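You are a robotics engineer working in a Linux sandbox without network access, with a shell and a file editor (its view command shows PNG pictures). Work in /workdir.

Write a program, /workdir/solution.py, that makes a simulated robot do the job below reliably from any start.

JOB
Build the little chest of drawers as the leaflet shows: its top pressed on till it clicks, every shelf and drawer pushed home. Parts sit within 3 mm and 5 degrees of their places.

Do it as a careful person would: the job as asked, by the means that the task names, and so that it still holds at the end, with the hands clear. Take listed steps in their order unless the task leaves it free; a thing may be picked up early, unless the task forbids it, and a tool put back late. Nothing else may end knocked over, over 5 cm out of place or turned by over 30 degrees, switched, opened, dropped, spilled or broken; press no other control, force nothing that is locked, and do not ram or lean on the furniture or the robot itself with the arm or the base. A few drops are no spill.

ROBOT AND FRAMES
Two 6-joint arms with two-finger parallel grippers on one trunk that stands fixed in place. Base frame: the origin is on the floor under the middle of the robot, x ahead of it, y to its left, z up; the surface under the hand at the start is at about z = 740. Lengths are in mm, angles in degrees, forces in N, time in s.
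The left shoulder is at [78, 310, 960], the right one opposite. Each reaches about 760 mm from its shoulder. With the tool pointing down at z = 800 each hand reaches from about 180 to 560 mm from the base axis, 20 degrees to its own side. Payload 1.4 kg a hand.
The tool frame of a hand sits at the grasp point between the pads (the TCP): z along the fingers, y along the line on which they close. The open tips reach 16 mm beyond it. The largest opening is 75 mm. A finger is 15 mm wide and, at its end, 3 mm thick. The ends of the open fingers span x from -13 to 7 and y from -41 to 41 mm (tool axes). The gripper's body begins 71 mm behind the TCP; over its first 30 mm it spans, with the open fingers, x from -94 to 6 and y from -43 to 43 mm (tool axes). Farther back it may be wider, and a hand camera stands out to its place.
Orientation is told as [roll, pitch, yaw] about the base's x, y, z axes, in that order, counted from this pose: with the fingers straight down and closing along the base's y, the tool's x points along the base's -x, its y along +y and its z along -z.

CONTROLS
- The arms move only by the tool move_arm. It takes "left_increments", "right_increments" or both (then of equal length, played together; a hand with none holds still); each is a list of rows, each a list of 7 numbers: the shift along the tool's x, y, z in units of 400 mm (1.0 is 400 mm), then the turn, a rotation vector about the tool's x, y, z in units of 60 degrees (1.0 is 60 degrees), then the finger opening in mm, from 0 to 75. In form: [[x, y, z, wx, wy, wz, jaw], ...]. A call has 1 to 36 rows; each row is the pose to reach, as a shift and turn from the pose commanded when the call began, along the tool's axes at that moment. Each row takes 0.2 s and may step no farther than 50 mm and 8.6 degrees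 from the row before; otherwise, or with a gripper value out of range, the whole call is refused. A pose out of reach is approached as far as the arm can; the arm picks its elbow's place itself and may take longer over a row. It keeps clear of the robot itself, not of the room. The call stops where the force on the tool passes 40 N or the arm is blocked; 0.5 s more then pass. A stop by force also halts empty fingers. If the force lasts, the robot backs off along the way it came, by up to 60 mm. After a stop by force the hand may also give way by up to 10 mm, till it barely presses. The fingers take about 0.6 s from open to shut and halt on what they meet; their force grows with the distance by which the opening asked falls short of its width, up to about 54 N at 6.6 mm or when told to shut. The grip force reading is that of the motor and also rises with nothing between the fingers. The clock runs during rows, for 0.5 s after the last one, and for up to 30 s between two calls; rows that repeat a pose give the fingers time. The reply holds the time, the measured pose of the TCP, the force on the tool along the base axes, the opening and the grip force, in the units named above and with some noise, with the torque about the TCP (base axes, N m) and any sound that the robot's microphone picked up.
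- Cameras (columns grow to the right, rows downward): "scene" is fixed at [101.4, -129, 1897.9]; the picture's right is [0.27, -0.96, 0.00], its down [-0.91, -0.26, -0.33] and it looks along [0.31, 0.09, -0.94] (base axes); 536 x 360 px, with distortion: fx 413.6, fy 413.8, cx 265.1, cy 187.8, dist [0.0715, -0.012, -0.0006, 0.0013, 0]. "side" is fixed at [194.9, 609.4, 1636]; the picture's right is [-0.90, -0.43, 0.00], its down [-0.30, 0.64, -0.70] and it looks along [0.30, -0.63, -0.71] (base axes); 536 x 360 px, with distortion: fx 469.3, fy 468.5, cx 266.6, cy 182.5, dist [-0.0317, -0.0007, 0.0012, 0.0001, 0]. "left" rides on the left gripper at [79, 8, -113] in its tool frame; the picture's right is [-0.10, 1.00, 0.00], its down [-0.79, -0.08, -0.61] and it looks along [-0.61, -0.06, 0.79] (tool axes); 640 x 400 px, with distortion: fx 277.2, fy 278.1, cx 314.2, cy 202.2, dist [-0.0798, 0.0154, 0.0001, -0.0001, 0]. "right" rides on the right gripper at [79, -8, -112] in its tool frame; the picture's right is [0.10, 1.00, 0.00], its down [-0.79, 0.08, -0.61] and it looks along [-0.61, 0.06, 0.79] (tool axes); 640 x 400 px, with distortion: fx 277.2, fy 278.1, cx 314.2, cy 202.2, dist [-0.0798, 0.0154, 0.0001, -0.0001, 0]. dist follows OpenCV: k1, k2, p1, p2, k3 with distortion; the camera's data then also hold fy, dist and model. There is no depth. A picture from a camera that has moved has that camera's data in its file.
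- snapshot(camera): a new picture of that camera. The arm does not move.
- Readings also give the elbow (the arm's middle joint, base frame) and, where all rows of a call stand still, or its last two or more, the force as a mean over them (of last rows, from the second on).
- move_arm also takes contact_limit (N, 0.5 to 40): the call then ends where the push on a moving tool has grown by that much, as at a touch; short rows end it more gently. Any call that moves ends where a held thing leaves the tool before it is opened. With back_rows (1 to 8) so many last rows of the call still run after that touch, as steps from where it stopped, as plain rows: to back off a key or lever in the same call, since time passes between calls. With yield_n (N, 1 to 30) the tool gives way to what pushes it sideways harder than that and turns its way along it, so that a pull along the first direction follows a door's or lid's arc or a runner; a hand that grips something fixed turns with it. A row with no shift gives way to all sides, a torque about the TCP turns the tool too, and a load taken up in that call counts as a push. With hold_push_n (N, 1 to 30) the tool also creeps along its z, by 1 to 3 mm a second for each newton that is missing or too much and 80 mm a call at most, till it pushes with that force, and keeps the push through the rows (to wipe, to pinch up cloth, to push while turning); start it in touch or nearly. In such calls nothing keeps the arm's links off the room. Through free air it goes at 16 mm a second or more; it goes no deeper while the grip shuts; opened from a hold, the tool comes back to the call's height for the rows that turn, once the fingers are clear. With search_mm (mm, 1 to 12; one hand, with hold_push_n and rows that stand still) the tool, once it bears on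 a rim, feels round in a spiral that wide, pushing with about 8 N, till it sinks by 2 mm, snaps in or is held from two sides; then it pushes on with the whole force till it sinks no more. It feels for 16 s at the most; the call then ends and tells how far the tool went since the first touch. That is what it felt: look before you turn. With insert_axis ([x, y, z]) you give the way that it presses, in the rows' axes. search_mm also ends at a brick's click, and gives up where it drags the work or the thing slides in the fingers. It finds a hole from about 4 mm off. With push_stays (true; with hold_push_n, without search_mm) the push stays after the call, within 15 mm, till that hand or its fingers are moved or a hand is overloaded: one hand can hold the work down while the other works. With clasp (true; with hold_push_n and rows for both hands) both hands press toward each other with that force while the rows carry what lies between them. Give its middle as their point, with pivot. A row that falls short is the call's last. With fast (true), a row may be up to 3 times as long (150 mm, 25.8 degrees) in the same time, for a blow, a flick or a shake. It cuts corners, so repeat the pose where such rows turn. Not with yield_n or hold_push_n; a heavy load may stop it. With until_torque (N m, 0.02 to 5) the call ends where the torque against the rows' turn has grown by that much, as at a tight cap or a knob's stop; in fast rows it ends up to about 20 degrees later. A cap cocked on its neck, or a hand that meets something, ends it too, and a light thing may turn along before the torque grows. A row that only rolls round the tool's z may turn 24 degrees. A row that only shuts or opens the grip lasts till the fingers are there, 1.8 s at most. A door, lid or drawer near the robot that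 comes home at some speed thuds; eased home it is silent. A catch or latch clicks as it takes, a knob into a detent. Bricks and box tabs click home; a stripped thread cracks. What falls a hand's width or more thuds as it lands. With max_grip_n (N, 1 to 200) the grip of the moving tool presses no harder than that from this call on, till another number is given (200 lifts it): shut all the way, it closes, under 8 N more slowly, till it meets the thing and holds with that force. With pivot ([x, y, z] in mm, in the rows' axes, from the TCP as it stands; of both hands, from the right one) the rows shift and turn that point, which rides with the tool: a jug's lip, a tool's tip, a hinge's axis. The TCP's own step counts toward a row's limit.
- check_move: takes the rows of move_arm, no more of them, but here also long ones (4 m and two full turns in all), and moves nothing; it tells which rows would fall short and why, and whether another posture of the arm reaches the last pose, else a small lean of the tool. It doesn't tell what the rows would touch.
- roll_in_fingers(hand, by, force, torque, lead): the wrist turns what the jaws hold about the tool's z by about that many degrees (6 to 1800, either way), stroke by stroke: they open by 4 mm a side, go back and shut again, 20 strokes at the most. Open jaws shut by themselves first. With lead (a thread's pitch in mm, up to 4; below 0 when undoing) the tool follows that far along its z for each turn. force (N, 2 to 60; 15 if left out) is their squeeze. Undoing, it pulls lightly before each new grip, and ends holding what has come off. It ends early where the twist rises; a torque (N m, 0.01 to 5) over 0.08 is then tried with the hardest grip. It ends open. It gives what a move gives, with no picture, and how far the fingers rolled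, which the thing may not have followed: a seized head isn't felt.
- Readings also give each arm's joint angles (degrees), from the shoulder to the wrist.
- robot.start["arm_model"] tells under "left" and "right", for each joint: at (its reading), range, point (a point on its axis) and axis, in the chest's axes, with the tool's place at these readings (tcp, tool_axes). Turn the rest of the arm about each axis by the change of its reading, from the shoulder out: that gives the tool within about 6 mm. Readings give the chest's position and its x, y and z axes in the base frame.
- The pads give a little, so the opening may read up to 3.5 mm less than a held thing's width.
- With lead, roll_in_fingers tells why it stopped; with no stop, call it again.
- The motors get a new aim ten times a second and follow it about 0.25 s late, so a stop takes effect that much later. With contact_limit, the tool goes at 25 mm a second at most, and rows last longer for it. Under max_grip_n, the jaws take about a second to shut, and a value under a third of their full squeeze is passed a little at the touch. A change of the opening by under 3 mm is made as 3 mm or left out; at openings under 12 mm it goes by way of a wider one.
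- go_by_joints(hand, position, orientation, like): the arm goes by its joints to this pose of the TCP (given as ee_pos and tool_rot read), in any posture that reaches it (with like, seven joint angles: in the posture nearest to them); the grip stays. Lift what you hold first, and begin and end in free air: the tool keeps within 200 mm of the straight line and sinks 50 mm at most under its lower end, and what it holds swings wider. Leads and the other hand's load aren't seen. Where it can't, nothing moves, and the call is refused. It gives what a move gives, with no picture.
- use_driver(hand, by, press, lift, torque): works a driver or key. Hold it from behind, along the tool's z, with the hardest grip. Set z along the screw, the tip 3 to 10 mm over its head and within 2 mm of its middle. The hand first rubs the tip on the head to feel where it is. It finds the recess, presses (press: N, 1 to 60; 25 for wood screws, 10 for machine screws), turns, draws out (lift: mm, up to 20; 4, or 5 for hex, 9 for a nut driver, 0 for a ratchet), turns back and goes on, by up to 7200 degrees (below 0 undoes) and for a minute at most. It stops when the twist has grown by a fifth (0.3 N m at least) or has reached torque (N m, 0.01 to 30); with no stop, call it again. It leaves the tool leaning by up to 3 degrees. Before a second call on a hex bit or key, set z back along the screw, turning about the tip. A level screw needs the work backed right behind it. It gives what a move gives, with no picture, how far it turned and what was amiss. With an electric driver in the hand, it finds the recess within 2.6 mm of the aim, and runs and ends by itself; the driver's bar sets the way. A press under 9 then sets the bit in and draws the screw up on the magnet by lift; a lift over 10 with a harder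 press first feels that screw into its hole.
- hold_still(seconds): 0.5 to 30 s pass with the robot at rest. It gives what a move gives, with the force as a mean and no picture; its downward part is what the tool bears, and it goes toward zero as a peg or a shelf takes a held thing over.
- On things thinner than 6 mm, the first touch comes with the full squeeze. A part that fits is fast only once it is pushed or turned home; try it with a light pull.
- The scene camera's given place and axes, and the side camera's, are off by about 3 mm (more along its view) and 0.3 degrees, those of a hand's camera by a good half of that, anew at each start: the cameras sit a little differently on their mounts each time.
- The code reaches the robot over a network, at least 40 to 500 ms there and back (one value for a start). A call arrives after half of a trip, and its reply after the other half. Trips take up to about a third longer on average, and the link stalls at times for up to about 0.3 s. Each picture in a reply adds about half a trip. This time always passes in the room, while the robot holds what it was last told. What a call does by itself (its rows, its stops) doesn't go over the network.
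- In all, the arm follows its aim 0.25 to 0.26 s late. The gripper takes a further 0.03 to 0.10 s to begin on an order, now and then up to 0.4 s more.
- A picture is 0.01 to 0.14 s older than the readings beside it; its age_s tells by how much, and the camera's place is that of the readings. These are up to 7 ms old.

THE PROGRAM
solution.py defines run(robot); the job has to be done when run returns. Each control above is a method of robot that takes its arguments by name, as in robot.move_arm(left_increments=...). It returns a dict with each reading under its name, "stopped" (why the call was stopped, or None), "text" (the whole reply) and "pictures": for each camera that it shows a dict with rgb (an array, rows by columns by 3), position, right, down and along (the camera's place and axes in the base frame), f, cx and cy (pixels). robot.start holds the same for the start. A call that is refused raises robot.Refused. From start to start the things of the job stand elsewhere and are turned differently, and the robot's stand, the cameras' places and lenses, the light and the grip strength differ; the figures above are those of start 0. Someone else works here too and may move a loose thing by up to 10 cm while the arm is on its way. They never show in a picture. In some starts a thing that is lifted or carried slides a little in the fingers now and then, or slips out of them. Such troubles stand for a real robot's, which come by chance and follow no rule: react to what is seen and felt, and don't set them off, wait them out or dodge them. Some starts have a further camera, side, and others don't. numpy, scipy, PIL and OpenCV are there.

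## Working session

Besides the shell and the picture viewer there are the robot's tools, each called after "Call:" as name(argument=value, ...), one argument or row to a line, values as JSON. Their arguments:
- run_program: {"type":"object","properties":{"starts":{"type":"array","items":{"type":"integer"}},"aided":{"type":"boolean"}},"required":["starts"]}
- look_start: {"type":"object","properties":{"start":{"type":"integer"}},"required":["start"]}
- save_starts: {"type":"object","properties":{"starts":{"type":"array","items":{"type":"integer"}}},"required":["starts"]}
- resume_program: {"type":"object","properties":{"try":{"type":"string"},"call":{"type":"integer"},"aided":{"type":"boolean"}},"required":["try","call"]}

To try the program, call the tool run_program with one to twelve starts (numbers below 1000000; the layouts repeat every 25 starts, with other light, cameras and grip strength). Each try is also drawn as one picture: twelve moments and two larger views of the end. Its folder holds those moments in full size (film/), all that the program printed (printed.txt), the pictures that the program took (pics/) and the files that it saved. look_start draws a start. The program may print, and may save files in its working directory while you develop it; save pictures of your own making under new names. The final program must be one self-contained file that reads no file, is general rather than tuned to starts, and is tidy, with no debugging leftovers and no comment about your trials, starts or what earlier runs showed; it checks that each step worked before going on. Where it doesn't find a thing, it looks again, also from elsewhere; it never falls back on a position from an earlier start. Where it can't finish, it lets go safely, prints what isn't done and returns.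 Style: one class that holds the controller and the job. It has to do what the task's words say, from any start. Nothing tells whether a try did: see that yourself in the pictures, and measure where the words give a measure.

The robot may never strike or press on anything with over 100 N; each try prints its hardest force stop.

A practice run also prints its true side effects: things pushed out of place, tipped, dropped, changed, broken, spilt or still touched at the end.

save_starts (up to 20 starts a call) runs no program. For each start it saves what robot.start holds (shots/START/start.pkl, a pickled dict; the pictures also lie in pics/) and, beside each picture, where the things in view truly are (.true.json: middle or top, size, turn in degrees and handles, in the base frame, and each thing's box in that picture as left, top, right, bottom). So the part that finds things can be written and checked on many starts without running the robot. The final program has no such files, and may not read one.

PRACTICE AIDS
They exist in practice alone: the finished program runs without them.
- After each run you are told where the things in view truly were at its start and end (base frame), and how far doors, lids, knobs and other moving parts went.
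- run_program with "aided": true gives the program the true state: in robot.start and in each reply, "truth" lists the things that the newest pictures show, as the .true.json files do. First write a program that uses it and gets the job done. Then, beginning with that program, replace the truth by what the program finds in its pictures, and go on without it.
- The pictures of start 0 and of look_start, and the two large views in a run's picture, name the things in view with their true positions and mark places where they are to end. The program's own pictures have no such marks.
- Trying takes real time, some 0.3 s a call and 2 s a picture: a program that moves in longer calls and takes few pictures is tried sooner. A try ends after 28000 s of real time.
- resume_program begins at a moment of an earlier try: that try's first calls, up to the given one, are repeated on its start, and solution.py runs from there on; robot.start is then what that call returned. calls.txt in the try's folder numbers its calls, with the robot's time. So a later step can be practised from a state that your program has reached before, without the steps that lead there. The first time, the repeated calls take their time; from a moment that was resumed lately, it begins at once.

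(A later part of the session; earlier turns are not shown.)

```bash
cd /workdir && ls && wc -c s/* && cat build.sh
```

```text
build.sh
cmp.py
core.py
dev.py
ed.py
fitall.py
fitarm.py
fiterr.py
fitgeo.py
fitk.py
geo.py
lg.sh
mont.py
off.py
pics
reach.py
runs
s
s_018
s_023
shots
solution.py
src
start0
t1.py
t_edges.py
t_scene.py
t_site.py
tmp
tools_truth.py
view.py
x.py
 23119 s/a_geometry.py
  9279 s/b_pictures.py
 15259 s/c_arms.py
 28703 s/d_seeing.py
  7655 s/e_paths.py
 24620 s/f_hands.py
  9421 s/g_job.py
    50 s/h_run.py
118106 total
#!/bin/bash
# build.sh [dev files...]: core.py = the program; solution.py = core + dev files
cd /workdir; cat s/[a-z]_*.py > core.py; cat core.py "$@" > solution.py
rm -rf tmp/tickets; mkdir -p tmp/tickets; chmod 777 tmp/tickets
```

```bash
cd /workdir && cat s/a_geometry* s/b_pictures*
```

```text
"""Builds the little chest of drawers with two arms, guided by the cameras on the hands.

One Kalman filter holds the pose of every part and the errors of both arms. Each picture updates
it by fitting the edges of the parts' models. Lengths are in mm. A part's frame has x toward the
back of the chest, y to the left and z up. A twist is (shift, rotation vector).
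"""
from functools import cache
from itertools import product
from types import SimpleNamespace

import cv2
import numpy as np
from scipy.ndimage import gaussian_filter1d
from scipy.sparse.csgraph import dijkstra
from scipy.spatial import ConvexHull
from scipy.spatial.transform import Rotation

DEG = np.pi / 180
HANDS = ("left", "right")


# ---------------------------------------------------------------- poses

def pose(turn=np.eye(3), place=(0, 0, 0)):
    result = np.eye(4)
    result[:3, :3], result[:3, 3] = turn, place
    return result


def at(x=0, y=0, z=0, yaw=0, pitch=0, roll=0):
    return pose(Rotation.from_euler("xyz", [roll, pitch, yaw], degrees=True).as_matrix(), (x, y, z))


def tool_at(x, y, z, yaw=0, lean=0, roll=0):
    """Tool pose with the fingers down, then leaning forward by lean."""
    return at(x, y, z, yaw, -lean, roll) @ np.diag([-1., 1, -1, 1])


def about(point, x=0, y=0, z=0, **angles):
    """A turn about a point, and a shift."""
    return at(*np.add(point, (x, y, z)), **angles) @ at(*np.negative(point))


def inv(frame):
    return pose(frame[:3, :3].T, -frame[:3, :3].T @ frame[:3, 3])


def apply(frame, points):
    return np.asarray(points, float) @ frame[:3, :3].T + frame[:3, 3]


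def twisted(twist):
    return pose(cv2.Rodrigues(np.asarray(twist[3:], float))[0], twist[:3])


def rotvec(turn):
    return Rotation.from_matrix(turn).as_rotvec()


def skew(v):
    return np.array([[0, -v[2], v[1]], [v[2], 0, -v[0]], [-v[1], v[0], 0]])


def adjoint(frame):
    turn = frame[:3, :3]
    return np.block([[turn, skew(frame[:3, 3]) @ turn], [np.zeros((3, 3)), turn]])


def unit(v):
    return v / np.maximum(np.linalg.norm(v, axis=-1, keepdims=True), 1e-9)


def wrap(angle):
    return (angle + 180) % 360 - 180


def heading(frame):
    return np.arctan2(frame[1, 0], frame[0, 0]) / DEG


def apart(a, b):
    """Distance in mm and angle in degrees between two poses."""
    return np.linalg.norm(a[:3, 3] - b[:3, 3]), np.linalg.norm(rotvec(a[:3, :3].T @ b[:3, :3])) / DEG


def between(a, b, share):
    turn = rotvec(a[:3, :3].T @ b[:3, :3])
    return pose(a[:3, :3] @ cv2.Rodrigues(turn * share)[0], a[:3, 3] + share * (b[:3, 3] - a[:3, 3]))


def eased(count):
    """Shares of a way, for rows that start and end gently."""
    shares = np.arange(1, count + 1) / count
    return shares - np.sin(2 * np.pi * shares) / (8 * np.pi)


def jostled(frames, shift, turn, random):
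    """Each pose shifted and turned at random, by about so many mm and degrees along the base's axes."""
    result, size = frames.copy(), random.uniform(.3, 1.3, (len(frames), 1))
    turns = Rotation.from_rotvec(size * random.normal(0, turn, (len(frames), 3)), degrees=True)
    result[:, :3, :3] = turns.as_matrix() @ frames[:, :3, :3]
    result[:, :3, 3] += size * random.normal(0, shift, (len(frames), 3))
    return result


def root(covariance):
    values, vectors = np.linalg.eigh(covariance)
    return vectors * np.sqrt(np.maximum(values, 0))


# ---------------------------------------------------------------- shapes

def box(x0, x1, y0, y1, z0, z1):
    return np.array(list(product((x0, x1), (y0, y1), (z0, z1))), float)


def make_shape(pieces, plain=()):
    """A union of convex pieces. The plain pieces hide things but give no edges to fit."""
    planes, lines = [], []
    for number, corners in enumerate([*pieces, *plain]):
        faces = np.unique(ConvexHull(corners).equations.round(6), axis=0)
        planes.append(faces)
        touch = np.abs(corners @ faces[:, :3].T + faces[:, 3]) < 1e-3
        if number < len(pieces):
            lines += [(corners[i], corners[j]) for i in range(len(corners)) for j in range(i)
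                      if (touch[i] & touch[j]).sum() >= 2]
    most = max(map(len, planes))
    corners = np.vstack([*pieces, *plain])
    shape = SimpleNamespace(low=corners.min(0), high=corners.max(0), corners=corners,
                            planes=np.array([np.vstack([f] + [f[:1]] * (most - len(f))) for f in planes]))
    shape.edges = outer_edges(shape, lines)
    return shape


def outside(shape, points):
    """How far points lie outside a shape (a lower bound); below zero inside it."""
    normals = shape.planes[..., :3].reshape(-1, 3)
    depth = (points @ normals.T).reshape(points.shape[:-1] + shape.planes.shape[:2]) + shape.planes[..., 3]
    return depth.max(-1).min(-1)


def outer_edges(shape, lines):
    """Of the pieces' edges, the stretches that are creases of the whole shape."""
    angles = (np.arange(24) + .37) * np.pi / 12
    found = {}
    for a, b in lines:
        along = unit(b - a)
        along = along * np.sign(along[np.argmax(np.abs(along))])
        foot = a - (a @ along) * along
        across = unit(np.cross(along, np.eye(3)[np.argmin(np.abs(along))]))
        ring = .2 * (np.outer(np.cos(angles), across) + np.outer(np.sin(angles), np.cross(along, across)))
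        cuts = np.unique(np.clip(shape.corners @ along, *sorted((a @ along, b @ along))).round(3))
        filled = (outside(shape, foot + ((cuts[1:] + cuts[:-1]) / 2)[:, None, None] * along + ring) < 0).sum(1)
        spans = found.setdefault(tuple(np.r_[along, foot].round(2)), (along, foot, []))[2]
        spans += [(s, e) for s, e, count in zip(cuts, cuts[1:], filled) if count % 12]
    edges = []
    for along, foot, spans in found.values():
        joined = []
        for start, end in sorted(spans):
            if joined and start < joined[-1][1] + .01:
                joined[-1][1] = max(end, joined[-1][1])
            else:
                joined.append([start, end])
        edges += [(foot + s * along, foot + e * along) for s, e in joined if e - s > 2.4]
    return np.array(edges).reshape(-1, 2, 3)


def first_hit(shape, origin, rays, grow):
    """Where each ray origin + t * ray enters the shape; infinite where it misses."""
    result = np.full(len(rays), np.inf)
    with np.errstate(divide="ignore", invalid="ignore"):
        t0, t1 = (shape.low - grow - origin) / rays, (shape.high + grow - origin) / rays
        near = np.flatnonzero(np.minimum(t0, t1).max(1) < np.maximum(t0, t1).min(1))
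        if len(near):
            normals = shape.planes[..., :3]
            slope = (rays[near] @ normals.reshape(-1, 3).T).reshape(len(near), *normals.shape[:2])
            t = -(normals @ origin + shape.planes[..., 3] - grow) / slope
            enter, leave = np.where(slope < 0, t, -np.inf).max(2), np.where(slope >= 0, t, np.inf).min(2)
            result[near] = np.where((enter < leave) & (leave > 0), enter, np.inf).min(1)
    return result


# ---------------------------------------------------------------- the kit

PITCH = 66.          # from the divider's middle to a side's
PLINTH_HEIGHT = 24.
PANEL_HEIGHT = 130.6  # between the shoulders
GROOVES = (39.2, 84.7)
GROOVE_WIDTH, GROOVE_DEPTH = 7.2, 3.8
BACK_GROOVE = (58., 65.2)
BOARD_TOP = 749.
RACK_HEIGHT, RAIL_HEIGHT = 22., 9.


def mortised(half_x, z0, z1):
    ys = [-84, *[y + side * 6.4 for y in (-PITCH, 0, PITCH) for side in (-1, 1)], 84]
    webs = [box(-32.5, 32.5, y0, y1, z0, z1) for y0, y1 in zip(ys[::2], ys[1::2])]
    return [box(-half_x, -32.5, -84, 84, z0, z1), box(32.5, half_x, -84, 84, z0, z1), *webs]


def panel(left, right):
    """An upright, its origin at the lower shoulder; left and right tell which faces have grooves."""
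    thick = (-5.75, 5.75)  # as the rounded edges look
    thin = (thick[0] + GROOVE_DEPTH * right, thick[1] - GROOVE_DEPTH * left)
    zs = [0, *[z + w for z in GROOVES for w in (0, GROOVE_WIDTH)], PANEL_HEIGHT]
    pieces = [box(-57.8, BACK_GROOVE[0], *(thin if i % 2 else thick), zs[i], zs[i + 1]) for i in range(5)]
    if left != right:
        pieces += [box(*BACK_GROOVE, *thin, 0, PANEL_HEIGHT), box(BACK_GROOVE[1], 69.8, *thick, 0, PANEL_HEIGHT)]
    top = PANEL_HEIGHT + 12.8
    return pieces + [np.vstack([box(-32, 32, *thick, -17, 0), box(-30, 30, -4, 4, -20, -20)[::2]]),
                     np.vstack([box(-32, 32, *thick, PANEL_HEIGHT, top - 6.5), box(-29, 29, -3, 3, top, top)[::2]])]


def peg(x0, x1, radius, z):
    return np.array([(x, radius * np.cos(a), z + radius * np.sin(a))
                     for x in (x0, x1) for a in np.arange(8) * np.pi / 4])


SHAPES = {
    "board": make_shape([box(-170, 170, -440, 440, -9, 0), box(12.3, 160, 271.5, 436.5, 0, RACK_HEIGHT),
                         *[box(x - 5, x + 5, 105, 436.5, 0, RAIL_HEIGHT) for x in (-125, -55)]]),
    "plinth": make_shape([*mortised(74, 3, PLINTH_HEIGHT), box(-74, 74, -84, 84, 0, 3)]),
    "top": make_shape([*mortised(70, 0, 12), box(-7.8, 7.8, -47, 47, 31.5, 43.4),
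                       *[box(-7, 7, y - 5, y + 5, 12, 31.5) for y in (-36, 36)]]),
    "left side": make_shape(panel(False, True)),
    "divider": make_shape(panel(True, True)),
    "right side": make_shape(panel(True, False)),
    "back": make_shape([box(-3, 3, -63.1, 63.1, .3, 129.6)]),
    "shelf": make_shape([box(-58, 58, -30, 30, 0, 6)]),
    "drawer": make_shape([box(-57.3, 57.3, -26, 26, 0, 4), *[box(-57.3, 57.3, *y, 4, 38) for y in ((-26, -22.5), (22.5, 26))],
                          box(-57.3, -50.3, -22.5, 22.5, 4, 38), box(53.2, 57.3, -22.5, 22.5, 4, 38)],
                         [peg(-65, -57, 4, 19), peg(-73, -65, 8, 19)]),
}
DRAWER_BOX = make_shape([], [box(-57, 57, -26, 26, 0, 38)])
KNOB = np.array([(x, 8 * np.cos(a), 19 + 8 * np.sin(a)) for x in (-72.5, -65.5) for a in np.arange(12) * np.pi / 6])
# Beside the board the hands keep out of the leaflet behind it and the boxes to its right.
SURROUNDINGS = make_shape([], [np.vstack([box(205, 600, -300, 380, -9, -9), box(340, 600, -300, 380, 380, 380)]),
                               box(-300, 400, -900, -580, -9, 70)])
RACK_SLOTS = {"right side": at(85, 290, RACK_HEIGHT), "divider": at(85, 334, RACK_HEIGHT),
              "left side": at(85, 378, RACK_HEIGHT), "back": at(85, 417, 6, 90)}
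WEIGHTS = {"plinth": 3.5, "top": 1.9, "left side": 1.4, "right side": 1.4, "divider": 1.25, "back": .65, "shelf": .25,
           "drawer": .45}
HANDLE_SPOTS = {"plinth": box(-4, 4, -33, 33, PLINTH_HEIGHT, PLINTH_HEIGHT), "top": box(-3, 3, -33, 33, 43.4, 43.4)}
UPRIGHTS = ("right side", "divider", "left side")
FACING = {"top": -70, "shelf": -20, "back": 90}  # the headings at which these symmetric parts are best regarded
FACE_HEIGHT = {"board": 0, "plinth": PLINTH_HEIGHT, "top": 12, "shelf": 6, "drawer": 38}

# Places over the board (x, y, z, yaw, lean, roll) from which each hand looks at it.
TOURS = {
    "left": [(-150, 280, 250, -5, 10, 0), (-130, 390, 200, -45, 30, 0), (-80, 270, 250, -80, 15, 12),
             (-130, 240, 140, -40, 45, 15), (-160, 170, 160, 30, 20, -12), (-30, 170, 230, -20, 35, -10),
             (-120, 150, 150, -65, 25, -10)],
    "right": [(-140, -100, 250, 10, 10, 0), (-130, -300, 190, 45, 25, 0), (-40, -280, 200, -45, 5, 10),
              (-30, -220, 170, 0, 12, -10), (-140, 0, 160, -45, 12, 0), (-110, 60, 170, 15, 35, 12),
              (-20, -30, 230, 70, 30, -12)],
}


def grips(opening, width, tools, worth=1):
    """Tool poses in a part's frame, the better ones first, with the jaws' opening and the width that they shut on."""
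    return [SimpleNamespace(tool=tool, opening=opening, width=width, worth=worth) for tool in tools]


TOP_GRIPS = grips(40, 16, [tool_at(0, 0, 39, yaw, lean) for lean in (15, 25, 35, 45, 0) for yaw in (90, -90)])
PLINTH_GRIPS = grips(60, 53, [tool_at(0, y, PLINTH_HEIGHT + 3, yaw, lean)
                              for lean in (10, 0, 20) for y in (-33, 33) for yaw in (0, 180)])
UPRIGHT_GRIPS = grips(32, 12, [tool_at(-46, 0, 70, 0, lean) for lean in (50, 45, 55)])
BACK_GRIPS = grips(40, 6, [tool_at(0, -35, 122, 90, lean) for lean in (64, 60, 68)])
# The hand that fits a part, and its grips for that.
FITTING_GRIPS = {"top": ("right", TOP_GRIPS), "back": ("right", BACK_GRIPS),
                 **dict.fromkeys(UPRIGHTS, ("left", UPRIGHT_GRIPS)),
                 "shelf": ("left", grips(74, 60, [tool_at(-55, 0, 13, 0, lean) for lean in (32, 26, 20)])),
                 "drawer": ("left", grips(72, 52, [tool_at(-47, 0, 28, 0, lean) for lean in (42, 35, 28)]))}
MOVING_GRIPS = {
    "top": TOP_GRIPS,
    "back": grips(30, 6, [tool_at(0, 52, 65, -90, lean) for lean in (55, 50, 60)]),
    "shelf": grips(74, 60, [tool_at(x, 0, 14, yaw, lean) for lean in (5, 20) for x in (-10, 0) for yaw in (0, 180)]),
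    "drawer": [*grips(72, 52, [at(yaw=yaw) @ tool_at(x, 0, 31, 0, lean)
                               for x in (0, -30, 30) for lean in (10, 25, 40, -5) for yaw in (0, 180)]),
               *grips(28, 3.5, [tool_at(x, y, 35, yaw, lean)
                                for x in (0, -25, 25) for y in (-24.2, 24.2) for lean in (10, 25) for yaw in (0, 180)]),
               *grips(30, 4, [tool_at(55.2, 0, 36, yaw, lean) for lean in (10, 25, 40) for yaw in (90, -90)])],
}
# Where else a part may be pinched: the axis and width, the jaws' opening, how far the tips reach past, and the points.
PINCHES = {
    "top": [("z", 12, 36, 14, [*product((-58, 58), (-40, 0, 40), [6]), *product((-45, 45), (-72, 72), [6])])],
    "back": [("x", 6, 30, 12, [*product([0], (-52, 52), (12, 65, 118)), (0, 0, 12), (0, 0, 118)])],
    **dict.fromkeys(UPRIGHTS, [("x", 64, 75, 6, [(0, 0, -11), (0, 0, 141)]),
                               ("y", 12, 36, 12, [*product((-44, 44), [0], (16, 65, 114)), (0, 0, 0), (0, 0, 126)])]),
    "shelf": [*[("y", 60, opening, 3.5, [*product((-45, -20, 0, 20, 45), [0], [3])]) for opening in (74, 66)],
              ("z", 6, 30, 12, [(-46, 0, 3), (46, 0, 3), (0, -18, 3), (0, 18, 3)])],
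    "drawer": [("y", 52, 72, 10, [*product((-40, 0, 40), [0], (12, 26))]),
               ("z", 38, 60, 14, [*product((-35, 0, 35), (-24, 24), [19])]),
               ("y", 3.5, 28, 8, [*product((-30, 30), (-24.2, 24.2), [30])]),
               ("x", 4, 30, 8, [*product([55.2], (-6, 6), [30])])],
}
# Places on the board where a part may be laid to be gripped anew.
STAGES = {**{kind: [slot] for kind, slot in RACK_SLOTS.items()},
          "top": [at(-90, v, RAIL_HEIGHT + 6, -90) for v in (271, 228, 185, 160)],
          "shelf": [at(36, v, RACK_HEIGHT) for v in (312, 356, 398)],
          "drawer": [at(u, v, RAIL_HEIGHT, yaw) for u, yaw in ((-90, -35), (-80, -45), (-90, 35), (-90, 145), (-90, 215))
                     for v in range(165, 380, 40)]}
SPARE_PLACES = [at(u, v, 0, yaw) for v in range(260, -380, -60) for u in (-80, 0, 80) for yaw in range(-180, 180, 45)]


def entry(way, standoff, tips, goal, within, fits, sway, stops, wiggle=None):
    """How a part goes into its seat, all in the seat's frame.

    The stops are poses with the rows to each. The part is looked over at a standoff from the first stop,
< truncated lines 310-349 >
...5, -1.5, 109), 10), (at(-1, 0, 105), 6)], (2, 0, 0, 1.2))
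SHELF_ENTRY = entry((1, 0, 0), (-22, 0, 10), [(58, 0, 3)], at(-99), (3, 1.5, 1.5), (8, 2.5, 2.5), (0, 0, 2.5, 0),
                    [(shelf_stop(-122, -8, -10), 1), (shelf_stop(-109, -8, -10), 5), (shelf_stop(-108.5, 3, -10), 14),
                     (shelf_stop(-106, 3, -5), 6), (at(-103, 1.5), 8), (at(-99), 3)], (0, 0, 0, 0))
DRAWER_ENTRIES = {"blue": drawer_entry(4, -2, -2, 2), "yellow": drawer_entry(4, 4, -2.5, -8),
                  "red": drawer_entry(-3, 3.5, 2, -4)}
DRAWER_FLOORS = {"blue": 0, "yellow": GROOVES[0] + 6, "red": GROOVES[1] + 6}
BACK_SEAT, TOP_SEAT = at(np.mean(BACK_GROOVE), 0, PLINTH_HEIGHT), at(z=PLINTH_HEIGHT + PANEL_HEIGHT)
WORK_POSES = {  # in the chest's frame
    "left": [*[tool_at(-46, y, z, 0, 50) for y in (-66, 66) for z in (94, 134)],
             *[tool_at(x, y, z, 0, lean) for x in (-72, -170) for y in (-33, 33) for z, lean in ((48, 62), (122, 72))],
             *[tool_at(x, y, z, 0, 35) for x in (-105, -190) for y in (-33, 33) for z in (52, 144)]],
    "right": [BACK_SEAT @ at(z=22) @ BACK_ENTRY.stops[0][0] @ BACK_GRIPS[0].tool, tool_at(0, 0, 217, 90, 45)],
}


def pusher(kind, seat):
    """The tool's pose, seen from a shelf or drawer, with the fingertips on its front and the hand clear of the top."""
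    high = seat[2, 3] > 100
    height = 3 if kind == "shelf" else 9 if high else 25
    return tool_at(-SHAPES[kind].high[0], 0, height, 0, 72 if high else 62) @ at(8, 0, -16)


# The hand in its tool frame; a finger's y counts from its pad.
EYE, GAZE = np.array([79, 0, -113]), np.array([-.31, 0, .95])  # the camera and its freest line of sight
FINGER = make_shape([], [np.array([[8, 0, 15], [-8, 0, 16], [-52, 0, -46], [-92, 0, -68], [12, 0, -75], [8, 3.5, 15],
                                   [-8, 3.5, 16], [7, 14.5, -29], [7, 24, -52], [7, 25, -70], [-60, 25, -70.]])])
FINGER_EDGE = np.vstack([np.linspace((8, 0, 15), (-8, 0, 16), 20), np.linspace((-8, 0, 16), (-20, 0, -1), 20)])
PALM_BOXES = [(-98, 12, -49, 49, -125, -63), (-82, -6, -38, 38, -215, -125), (-10, 96, -23, 23, -133, -97)]  # with margins
PALM = make_shape([], [box(*sides) for sides in PALM_BOXES])
HAND_BODY = make_shape([], [box(-94, 10, -46, 46, -125, -66), box(-80, -8, -36, 36, -215, -125)])
LINK = make_shape([], [box(-45, 45, -45, 45, -45, 45)])
STAND = make_shape([], [box(-100, 160, -490, 490, 760, 848)])  # the beam that carries the arms


def finger_frames(gap):
    return [at(y=gap / 2), at(y=-gap / 2) @ np.diag([1., -1, 1, 1])]


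def skin(shape, spacing):
    """Points spread over the edges and faces of a shape's pieces."""
    a, b = np.triu_indices(len(shape.corners), 1)
    share = np.linspace(0, 1, 25)[:, None, None]
    points = (shape.corners[a] * share + shape.corners[b] * (1 - share)).reshape(-1, 3)
    points = np.vstack([shape.corners, points[np.abs(outside(shape, points)) < .01]])
    _, first = np.unique((points / spacing).round(), axis=0, return_index=True)
    return np.unique(np.vstack([shape.corners, points[first]]), axis=0)


def lattice(sides, spacing):
    return np.array(list(product(*[np.linspace(a, b, int((b - a) / spacing) + 2) for a, b in zip(sides[::2], sides[1::2])])))


FINGER_SKIN, PALM_SKIN = skin(FINGER, 9), np.vstack([lattice(sides, 14) for sides in PALM_BOXES])
PALM_SKIN = PALM_SKIN[outside(PALM, PALM_SKIN) > -.01]
HAND_RIM = np.vstack([*[apply(frame, skin(FINGER, 30)) for frame in finger_frames(75)],
                      *[lattice(sides, 60) for sides in PALM_BOXES[:2]]])
SKINS = {kind: skin(shape, 25) for kind, shape in SHAPES.items()}
RESTS = np.array([at(), at(roll=180), at(roll=90), at(roll=-90), at(pitch=90), at(pitch=-90)])  # each face down in turn
FLIPS = np.array([at(), at(yaw=180), at(roll=180), at(pitch=180)])


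def middle(kind):
    return (SHAPES[kind].edges.min((0, 1)) + SHAPES[kind].edges.max((0, 1))) / 2


def holder(thing):
    return thing.parent if hasattr(thing.parent, "hand") else None


def seen_before(thing):
    return bool(thing.local[2, 3] > 100)


def backed_off(kind, tools, way):
    """Gripping poses, drawn back: upward where the fingers reach down beside a part on the board, else along the fingers."""
    upward = (kind in FACE_HEIGHT) & (np.abs(tools[..., 2, 1]) < .3) & (tools[..., 2, 2] < -.6) & (tools[..., 2, 3] < 840)
    return np.where(upward[..., None, None], at(z=way) @ tools, tools @ at(z=-way))


def hand_points(gap):
    return np.vstack([apply(frame, FINGER_SKIN) for frame in finger_frames(gap)] + [PALM_SKIN])


def hands_apart(tool, opening, grip):
    """The room between a hand that holds a part and another one that comes for it with a grip."""
    points = np.vstack([apply(inv(tool) @ grip.tool @ at(z=-way), hand_points(grip.opening)) for way in (0, 30)])
    fingers = [outside(FINGER, apply(inv(frame), points)).min() for frame in finger_frames(opening)]
    return min(outside(PALM, points).min(), *fingers)


@cache
def all_grips(kind):
    """The usual grips for moving a part, and pinches from all sides from which the hand has room."""
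    found = list(MOVING_GRIPS.get(kind, []))
    for axis, width, opening, past, points in PINCHES[kind]:
        turned = {"x": at(yaw=90), "y": at(), "z": at(roll=90)}[axis]
        swept = np.vstack([hand_points(opening) - (0, 0, way) for way in (0, 15)])
        tools = [at(*point) @ turned @ tool_at(0, 0, 0, yaw, lean) @ at(z=past - 16)
                 for point in points for yaw in (0, 180) for lean in range(-180, 180, 15)]
        found += grips(opening, width, [tool for tool in tools if outside(SHAPES[kind], apply(tool, swept)).min() > 1.5], .4)
    return found


# ---------------------------------------------------------------- pictures

def camera_pose(picture):
    u, _, vt = np.linalg.svd(np.c_[picture["right"], picture["down"], picture["along"]])
    return pose(u @ vt, picture["position"])


def make_view(name, picture):
    rgb = np.asarray(picture["rgb"], np.float32) / 255
    grey = rgb.mean(2)
    return SimpleNamespace(
        name=name, rgb=rgb, size=np.array(rgb.shape[1::-1]), given=camera_pose(picture),
        channels=np.dstack([grey, .7 * (rgb[..., 0] - rgb[..., 2]), 1.5 * (rgb[..., 1] - grey)]),
        focal=np.array([picture["f"], picture.get("fy", picture["f"])]),
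        centre=np.array([picture["cx"], picture["cy"]]), dist=np.array(picture.get("dist", np.zeros(5)), float))


def pixels(view, points):
    """Pixel positions of points in the camera's frame."""
    flat = points[..., :2] / np.maximum(points[..., 2:], 1)
    x, y = flat[..., :1], flat[..., 1:]
    r2 = np.minimum(x * x + y * y, 3)
    k1, k2, p1, p2, k3 = view.dist
    skewed = np.concatenate([2 * p1 * x * y + p2 * (r2 + 2 * x * x), p1 * (r2 + 2 * y * y) + 2 * p2 * x * y], -1)
    return (flat * (1 + r2 * (k1 + r2 * (k2 + r2 * k3))) + skewed) * view.focal + view.centre


def in_picture(view, points):
    uv = pixels(view, points)
    ahead = (points[..., 2] > 20) & (np.linalg.norm(points[..., :2], axis=-1) < 1.7 * points[..., 2])
    return ahead & (uv > 3).all(-1) & (uv < view.size - 4).all(-1)


def from_above(camera, points, steepness=.3):
    """Whether the view of these points is steep enough to make out what lies there."""
    return unit(camera[:3, 3] - points)[..., 2] > steepness


def sample(image, uv):
    return cv2.remap(image, uv.astype(np.float32), None, cv2.INTER_LINEAR, borderMode=cv2.BORDER_REPLICATE)


def edge_profiles(view, ends, reach):
    """Contrast across stretches of edge, in half pixels up to reach on either side of them."""
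    normal = unit(ends[:, 1] - ends[:, 0]) @ [[0, 1], [-1, 0]]
    offsets = np.arange(-2 * reach - 4, 2 * reach + 5) / 2
    spots = ends[:, :1] + np.linspace(0, 1, 5)[:, None] * (ends[:, 1:] - ends[:, :1])
    grid = spots[:, :, None] + offsets[:, None] * normal[:, None, None]
    values = sample(view.channels, grid.reshape(len(ends), -1, 2)).reshape(len(ends), 5, -1, 3).mean(1)
    slope = np.linalg.norm(gaussian_filter1d(values, 1.4, axis=1, order=1), axis=2) * 2
    return (slope / (gaussian_filter1d(values[..., 0], 12, axis=1) + .15))[:, 4:-4]


def nearest_peaks(contrast, reach):
    """Offset and trust of the best edge near the middle of each profile."""
    inner = contrast[:, 1:-1]
    offsets = np.arange(inner.shape[1]) / 2 - reach + .5
    peaks = np.where((inner > contrast[:, :-2]) & (inner >= contrast[:, 2:]), inner, 0)
    best = (peaks * np.exp(-.5 * (offsets / (.6 * reach)) ** 2)).argmax(1)
    rows = np.arange(len(best))
    before, height, after = (contrast[rows, best + k] for k in range(3))
    fine = np.clip(.25 * (before - after) / np.minimum(before - 2 * height + after, -1e-6), -.5, .5)
    return offsets[best] + fine, peaks[rows, best] ** 2 / (height ** 2 + .05 ** 2)


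def best_shift(contrast, effect, spread, blur, random):
    """Cross-entropy search for the shift whose effect lays most stretches on edges."""
    score = contrast / (contrast + .1)
    score = gaussian_filter1d(score, 2 * blur, axis=1) - gaussian_filter1d(score, 8 * blur + 4, axis=1)
    middle, rows = score.shape[1] // 2, np.arange(len(score))
    mean, covariance = np.zeros(effect.shape[1]), np.eye(effect.shape[1]) * spread ** 2
    for count in (1500, 500, 400, 300, 300, 200):
        shifts = mean + random.standard_normal((count, len(mean))) @ root(covariance).T
        shifts[0] = mean
        index = np.clip((2 * shifts @ effect.T + middle + .5).astype(int), 0, 2 * middle)
        elite = shifts[np.argsort(.1 * (shifts ** 2).sum(1) - score[rows, index].sum(1))[:25]]
        mean, covariance = elite.mean(0), 1.2 * np.atleast_2d(np.cov(elite.T)) + .03 * covariance
    return mean


def colour_match(rgb, colour):
    """From -1 to 1: how well pixels show the named colour."""
    red, green, blue = np.moveaxis(rgb + .015, -1, 0)
    warm, yellow = (red - green) / (red + green), (green - blue) / (green + blue)
    margin = {"blue": -(warm + yellow) / 2 - .07, "yellow": np.minimum(yellow - .24, .3 - warm), "red": warm - .29,
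              "brown": np.minimum(warm - .06, np.minimum(.33 - warm, .3 - yellow)),
              "wood": np.minimum((green - .42) / 2, np.minimum(.16 - warm, .26 - yellow))}[colour]
    return np.clip(margin / .05, -1, 1)


def outline_evidence(view, ends, size):
    """Above zero where the picture has edges all along an outline that is size pixels wide, else below."""
    shifts = np.array(list(product(np.linspace(-size / 12, size / 12, 5), repeat=2)))
    contrast = edge_profiles(view, (ends + shifts[:, None, None]).reshape(-1, 2, 2), 1).max(1).reshape(len(shifts), -1)
    score = np.average(contrast / (contrast + .05), 1, np.linalg.norm(ends[:, 1] - ends[:, 0], axis=1)).max()
    return np.clip((score - np.clip(.76 - .009 * size, .5, .7)) / .1, -1, 1) * np.clip(size / 15, .5, 2)


def face_template(kind, yaw, step):
    """Edge directions and area of a part's upper face, as seen from above."""
    shape, height = SHAPES[kind], FACE_HEIGHT[kind]
    turn = at(yaw=yaw)
    half = (np.abs(apply(turn, shape.corners)).max(0)[:2] / step + 2).astype(int)
    template = np.zeros((*(2 * half + 1), 3), np.float32)
    for a, b in apply(turn, shape.edges[(np.abs(shape.edges[..., 2] - height) < .1).all(1)]):
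        spots = np.linspace(a, b, int(np.linalg.norm(b - a) / step) + 2)[:, :2]
        across = 2 * np.arctan2(b[0] - a[0], a[1] - b[1])
        np.add.at(template, tuple((spots / step + half).round().astype(int).T), (np.cos(across), np.sin(across), 0))
    template /= np.linalg.norm(template, axis=2).sum()
    grid = np.stack(np.meshgrid(*[np.arange(-h, h + 1) * step for h in half], [0], indexing="ij"), -1)[:, :, 0]
    corners = shape.corners[shape.corners[:, 2] == height]
    beyond = (np.abs(apply(inv(turn), grid)) - corners.max(0))[..., :2].max(-1)
    template[..., 2] = (beyond < 0) / (beyond < 0).sum() * .5
    return template, half


def edge_tensor(channels):
    """The doubled angle of the gradient at each pixel, as a vector that is near unit length on a clear edge."""
    smooth = cv2.GaussianBlur(channels, None, .8)
    first, second = np.gradient(smooth, axis=(0, 1)) / (cv2.blur(smooth[..., 0], (9, 9))[..., None] + .15)
    tensor = np.dstack([(first * first - second * second).sum(2), 2 * (first * second).sum(2)])
    return tensor / (np.linalg.norm(tensor, axis=2, keepdims=True) + .06 ** 2)


SIGHT_LINES = np.array([at(yaw=137.5 * k, pitch=np.arcsin((k + .5) / 200 - 1) / DEG)[:3, 0] for k in range(400)])


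@cache
def aspects(kind):
    """What shows of a part along each sight line: 80 stretches of edge, 40 points of its faces, and their area."""
    shape, centre = SHAPES[kind], middle(kind)
    counts = (np.linalg.norm(shape.edges[:, 1] - shape.edges[:, 0], axis=1) / 3).astype(int) + 1
    spots = np.vstack([np.linspace(a, b, 2 * count + 1)[1::2] for (a, b), count in zip(shape.edges, counts)])
    ways = np.repeat((shape.edges[:, 1] - shape.edges[:, 0]) / counts[:, None], counts, 0)
    screen, found = lattice((-120, 120, -120, 120), 5), []
    for line in SIGHT_LINES:
        eye = centre + 400 * line
        rays = screen @ np.linalg.svd(line[None])[2][1:] - 400 * line
        depth = first_hit(shape, eye, rays, 0)
        seen, hit = np.flatnonzero(first_hit(shape, eye, spots - eye, -.03) > .999), np.flatnonzero(depth < np.inf)
        edge, face = (index[np.linspace(0, len(index) - 1, count).astype(int)] for index, count in ((seen, 80), (hit, 40)))
        found.append((np.vstack([spots[edge], eye + depth[face, None] * rays[face]]) - centre,
                      ways[edge] * len(seen) / 80, 25 * len(hit)))
    return [np.array(column, np.float32) for column in zip(*found)]


def evidence(kind, frames, view, blur):
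    """How well the unexplained edges and colours of a view bear out each of these poses of a part's middle."""
    tensor = cv2.GaussianBlur(view.clues[..., :2], None, blur) * max(blur / 1.3, 1)
    tensor /= np.maximum(np.linalg.norm(tensor, axis=2, keepdims=True), 1)
    local = (inv(view.camera) @ frames).astype(np.float32)
    turns, places = local[:, :3, :3].transpose(0, 2, 1), local[:, None, :3, 3]
    line = ((places @ local[:, :3, :3])[:, 0] @ SIGHT_LINES.T).argmin(1)
    points, ways, areas = (column[line] for column in aspects(kind))
    points = points @ turns + places
    uv = pixels(view, points)
    values = sample(np.dstack([tensor, view.clues[..., 2:]]), uv)
    values *= (in_picture(view, points) & (points[..., 2] < values[..., 3] + 5))[..., None]
    right, down = np.moveaxis(pixels(view, points[:, :80] + ways @ turns) - uv[:, :80], -1, 0)
    length = np.hypot(right, down) + 1e-6
    edges = (values[:, :80, 0] * (right ** 2 - down ** 2) - 2 * values[:, :80, 1] * right * down) / length
    areas = areas * (view.focal[0] / np.linalg.norm(places[:, 0], axis=1)) ** 2
    return (edges - .3 * length * (values[:, :80, 3] > 0)).sum(1) + values[:, 80:, 2].mean(1) * areas / 30
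```

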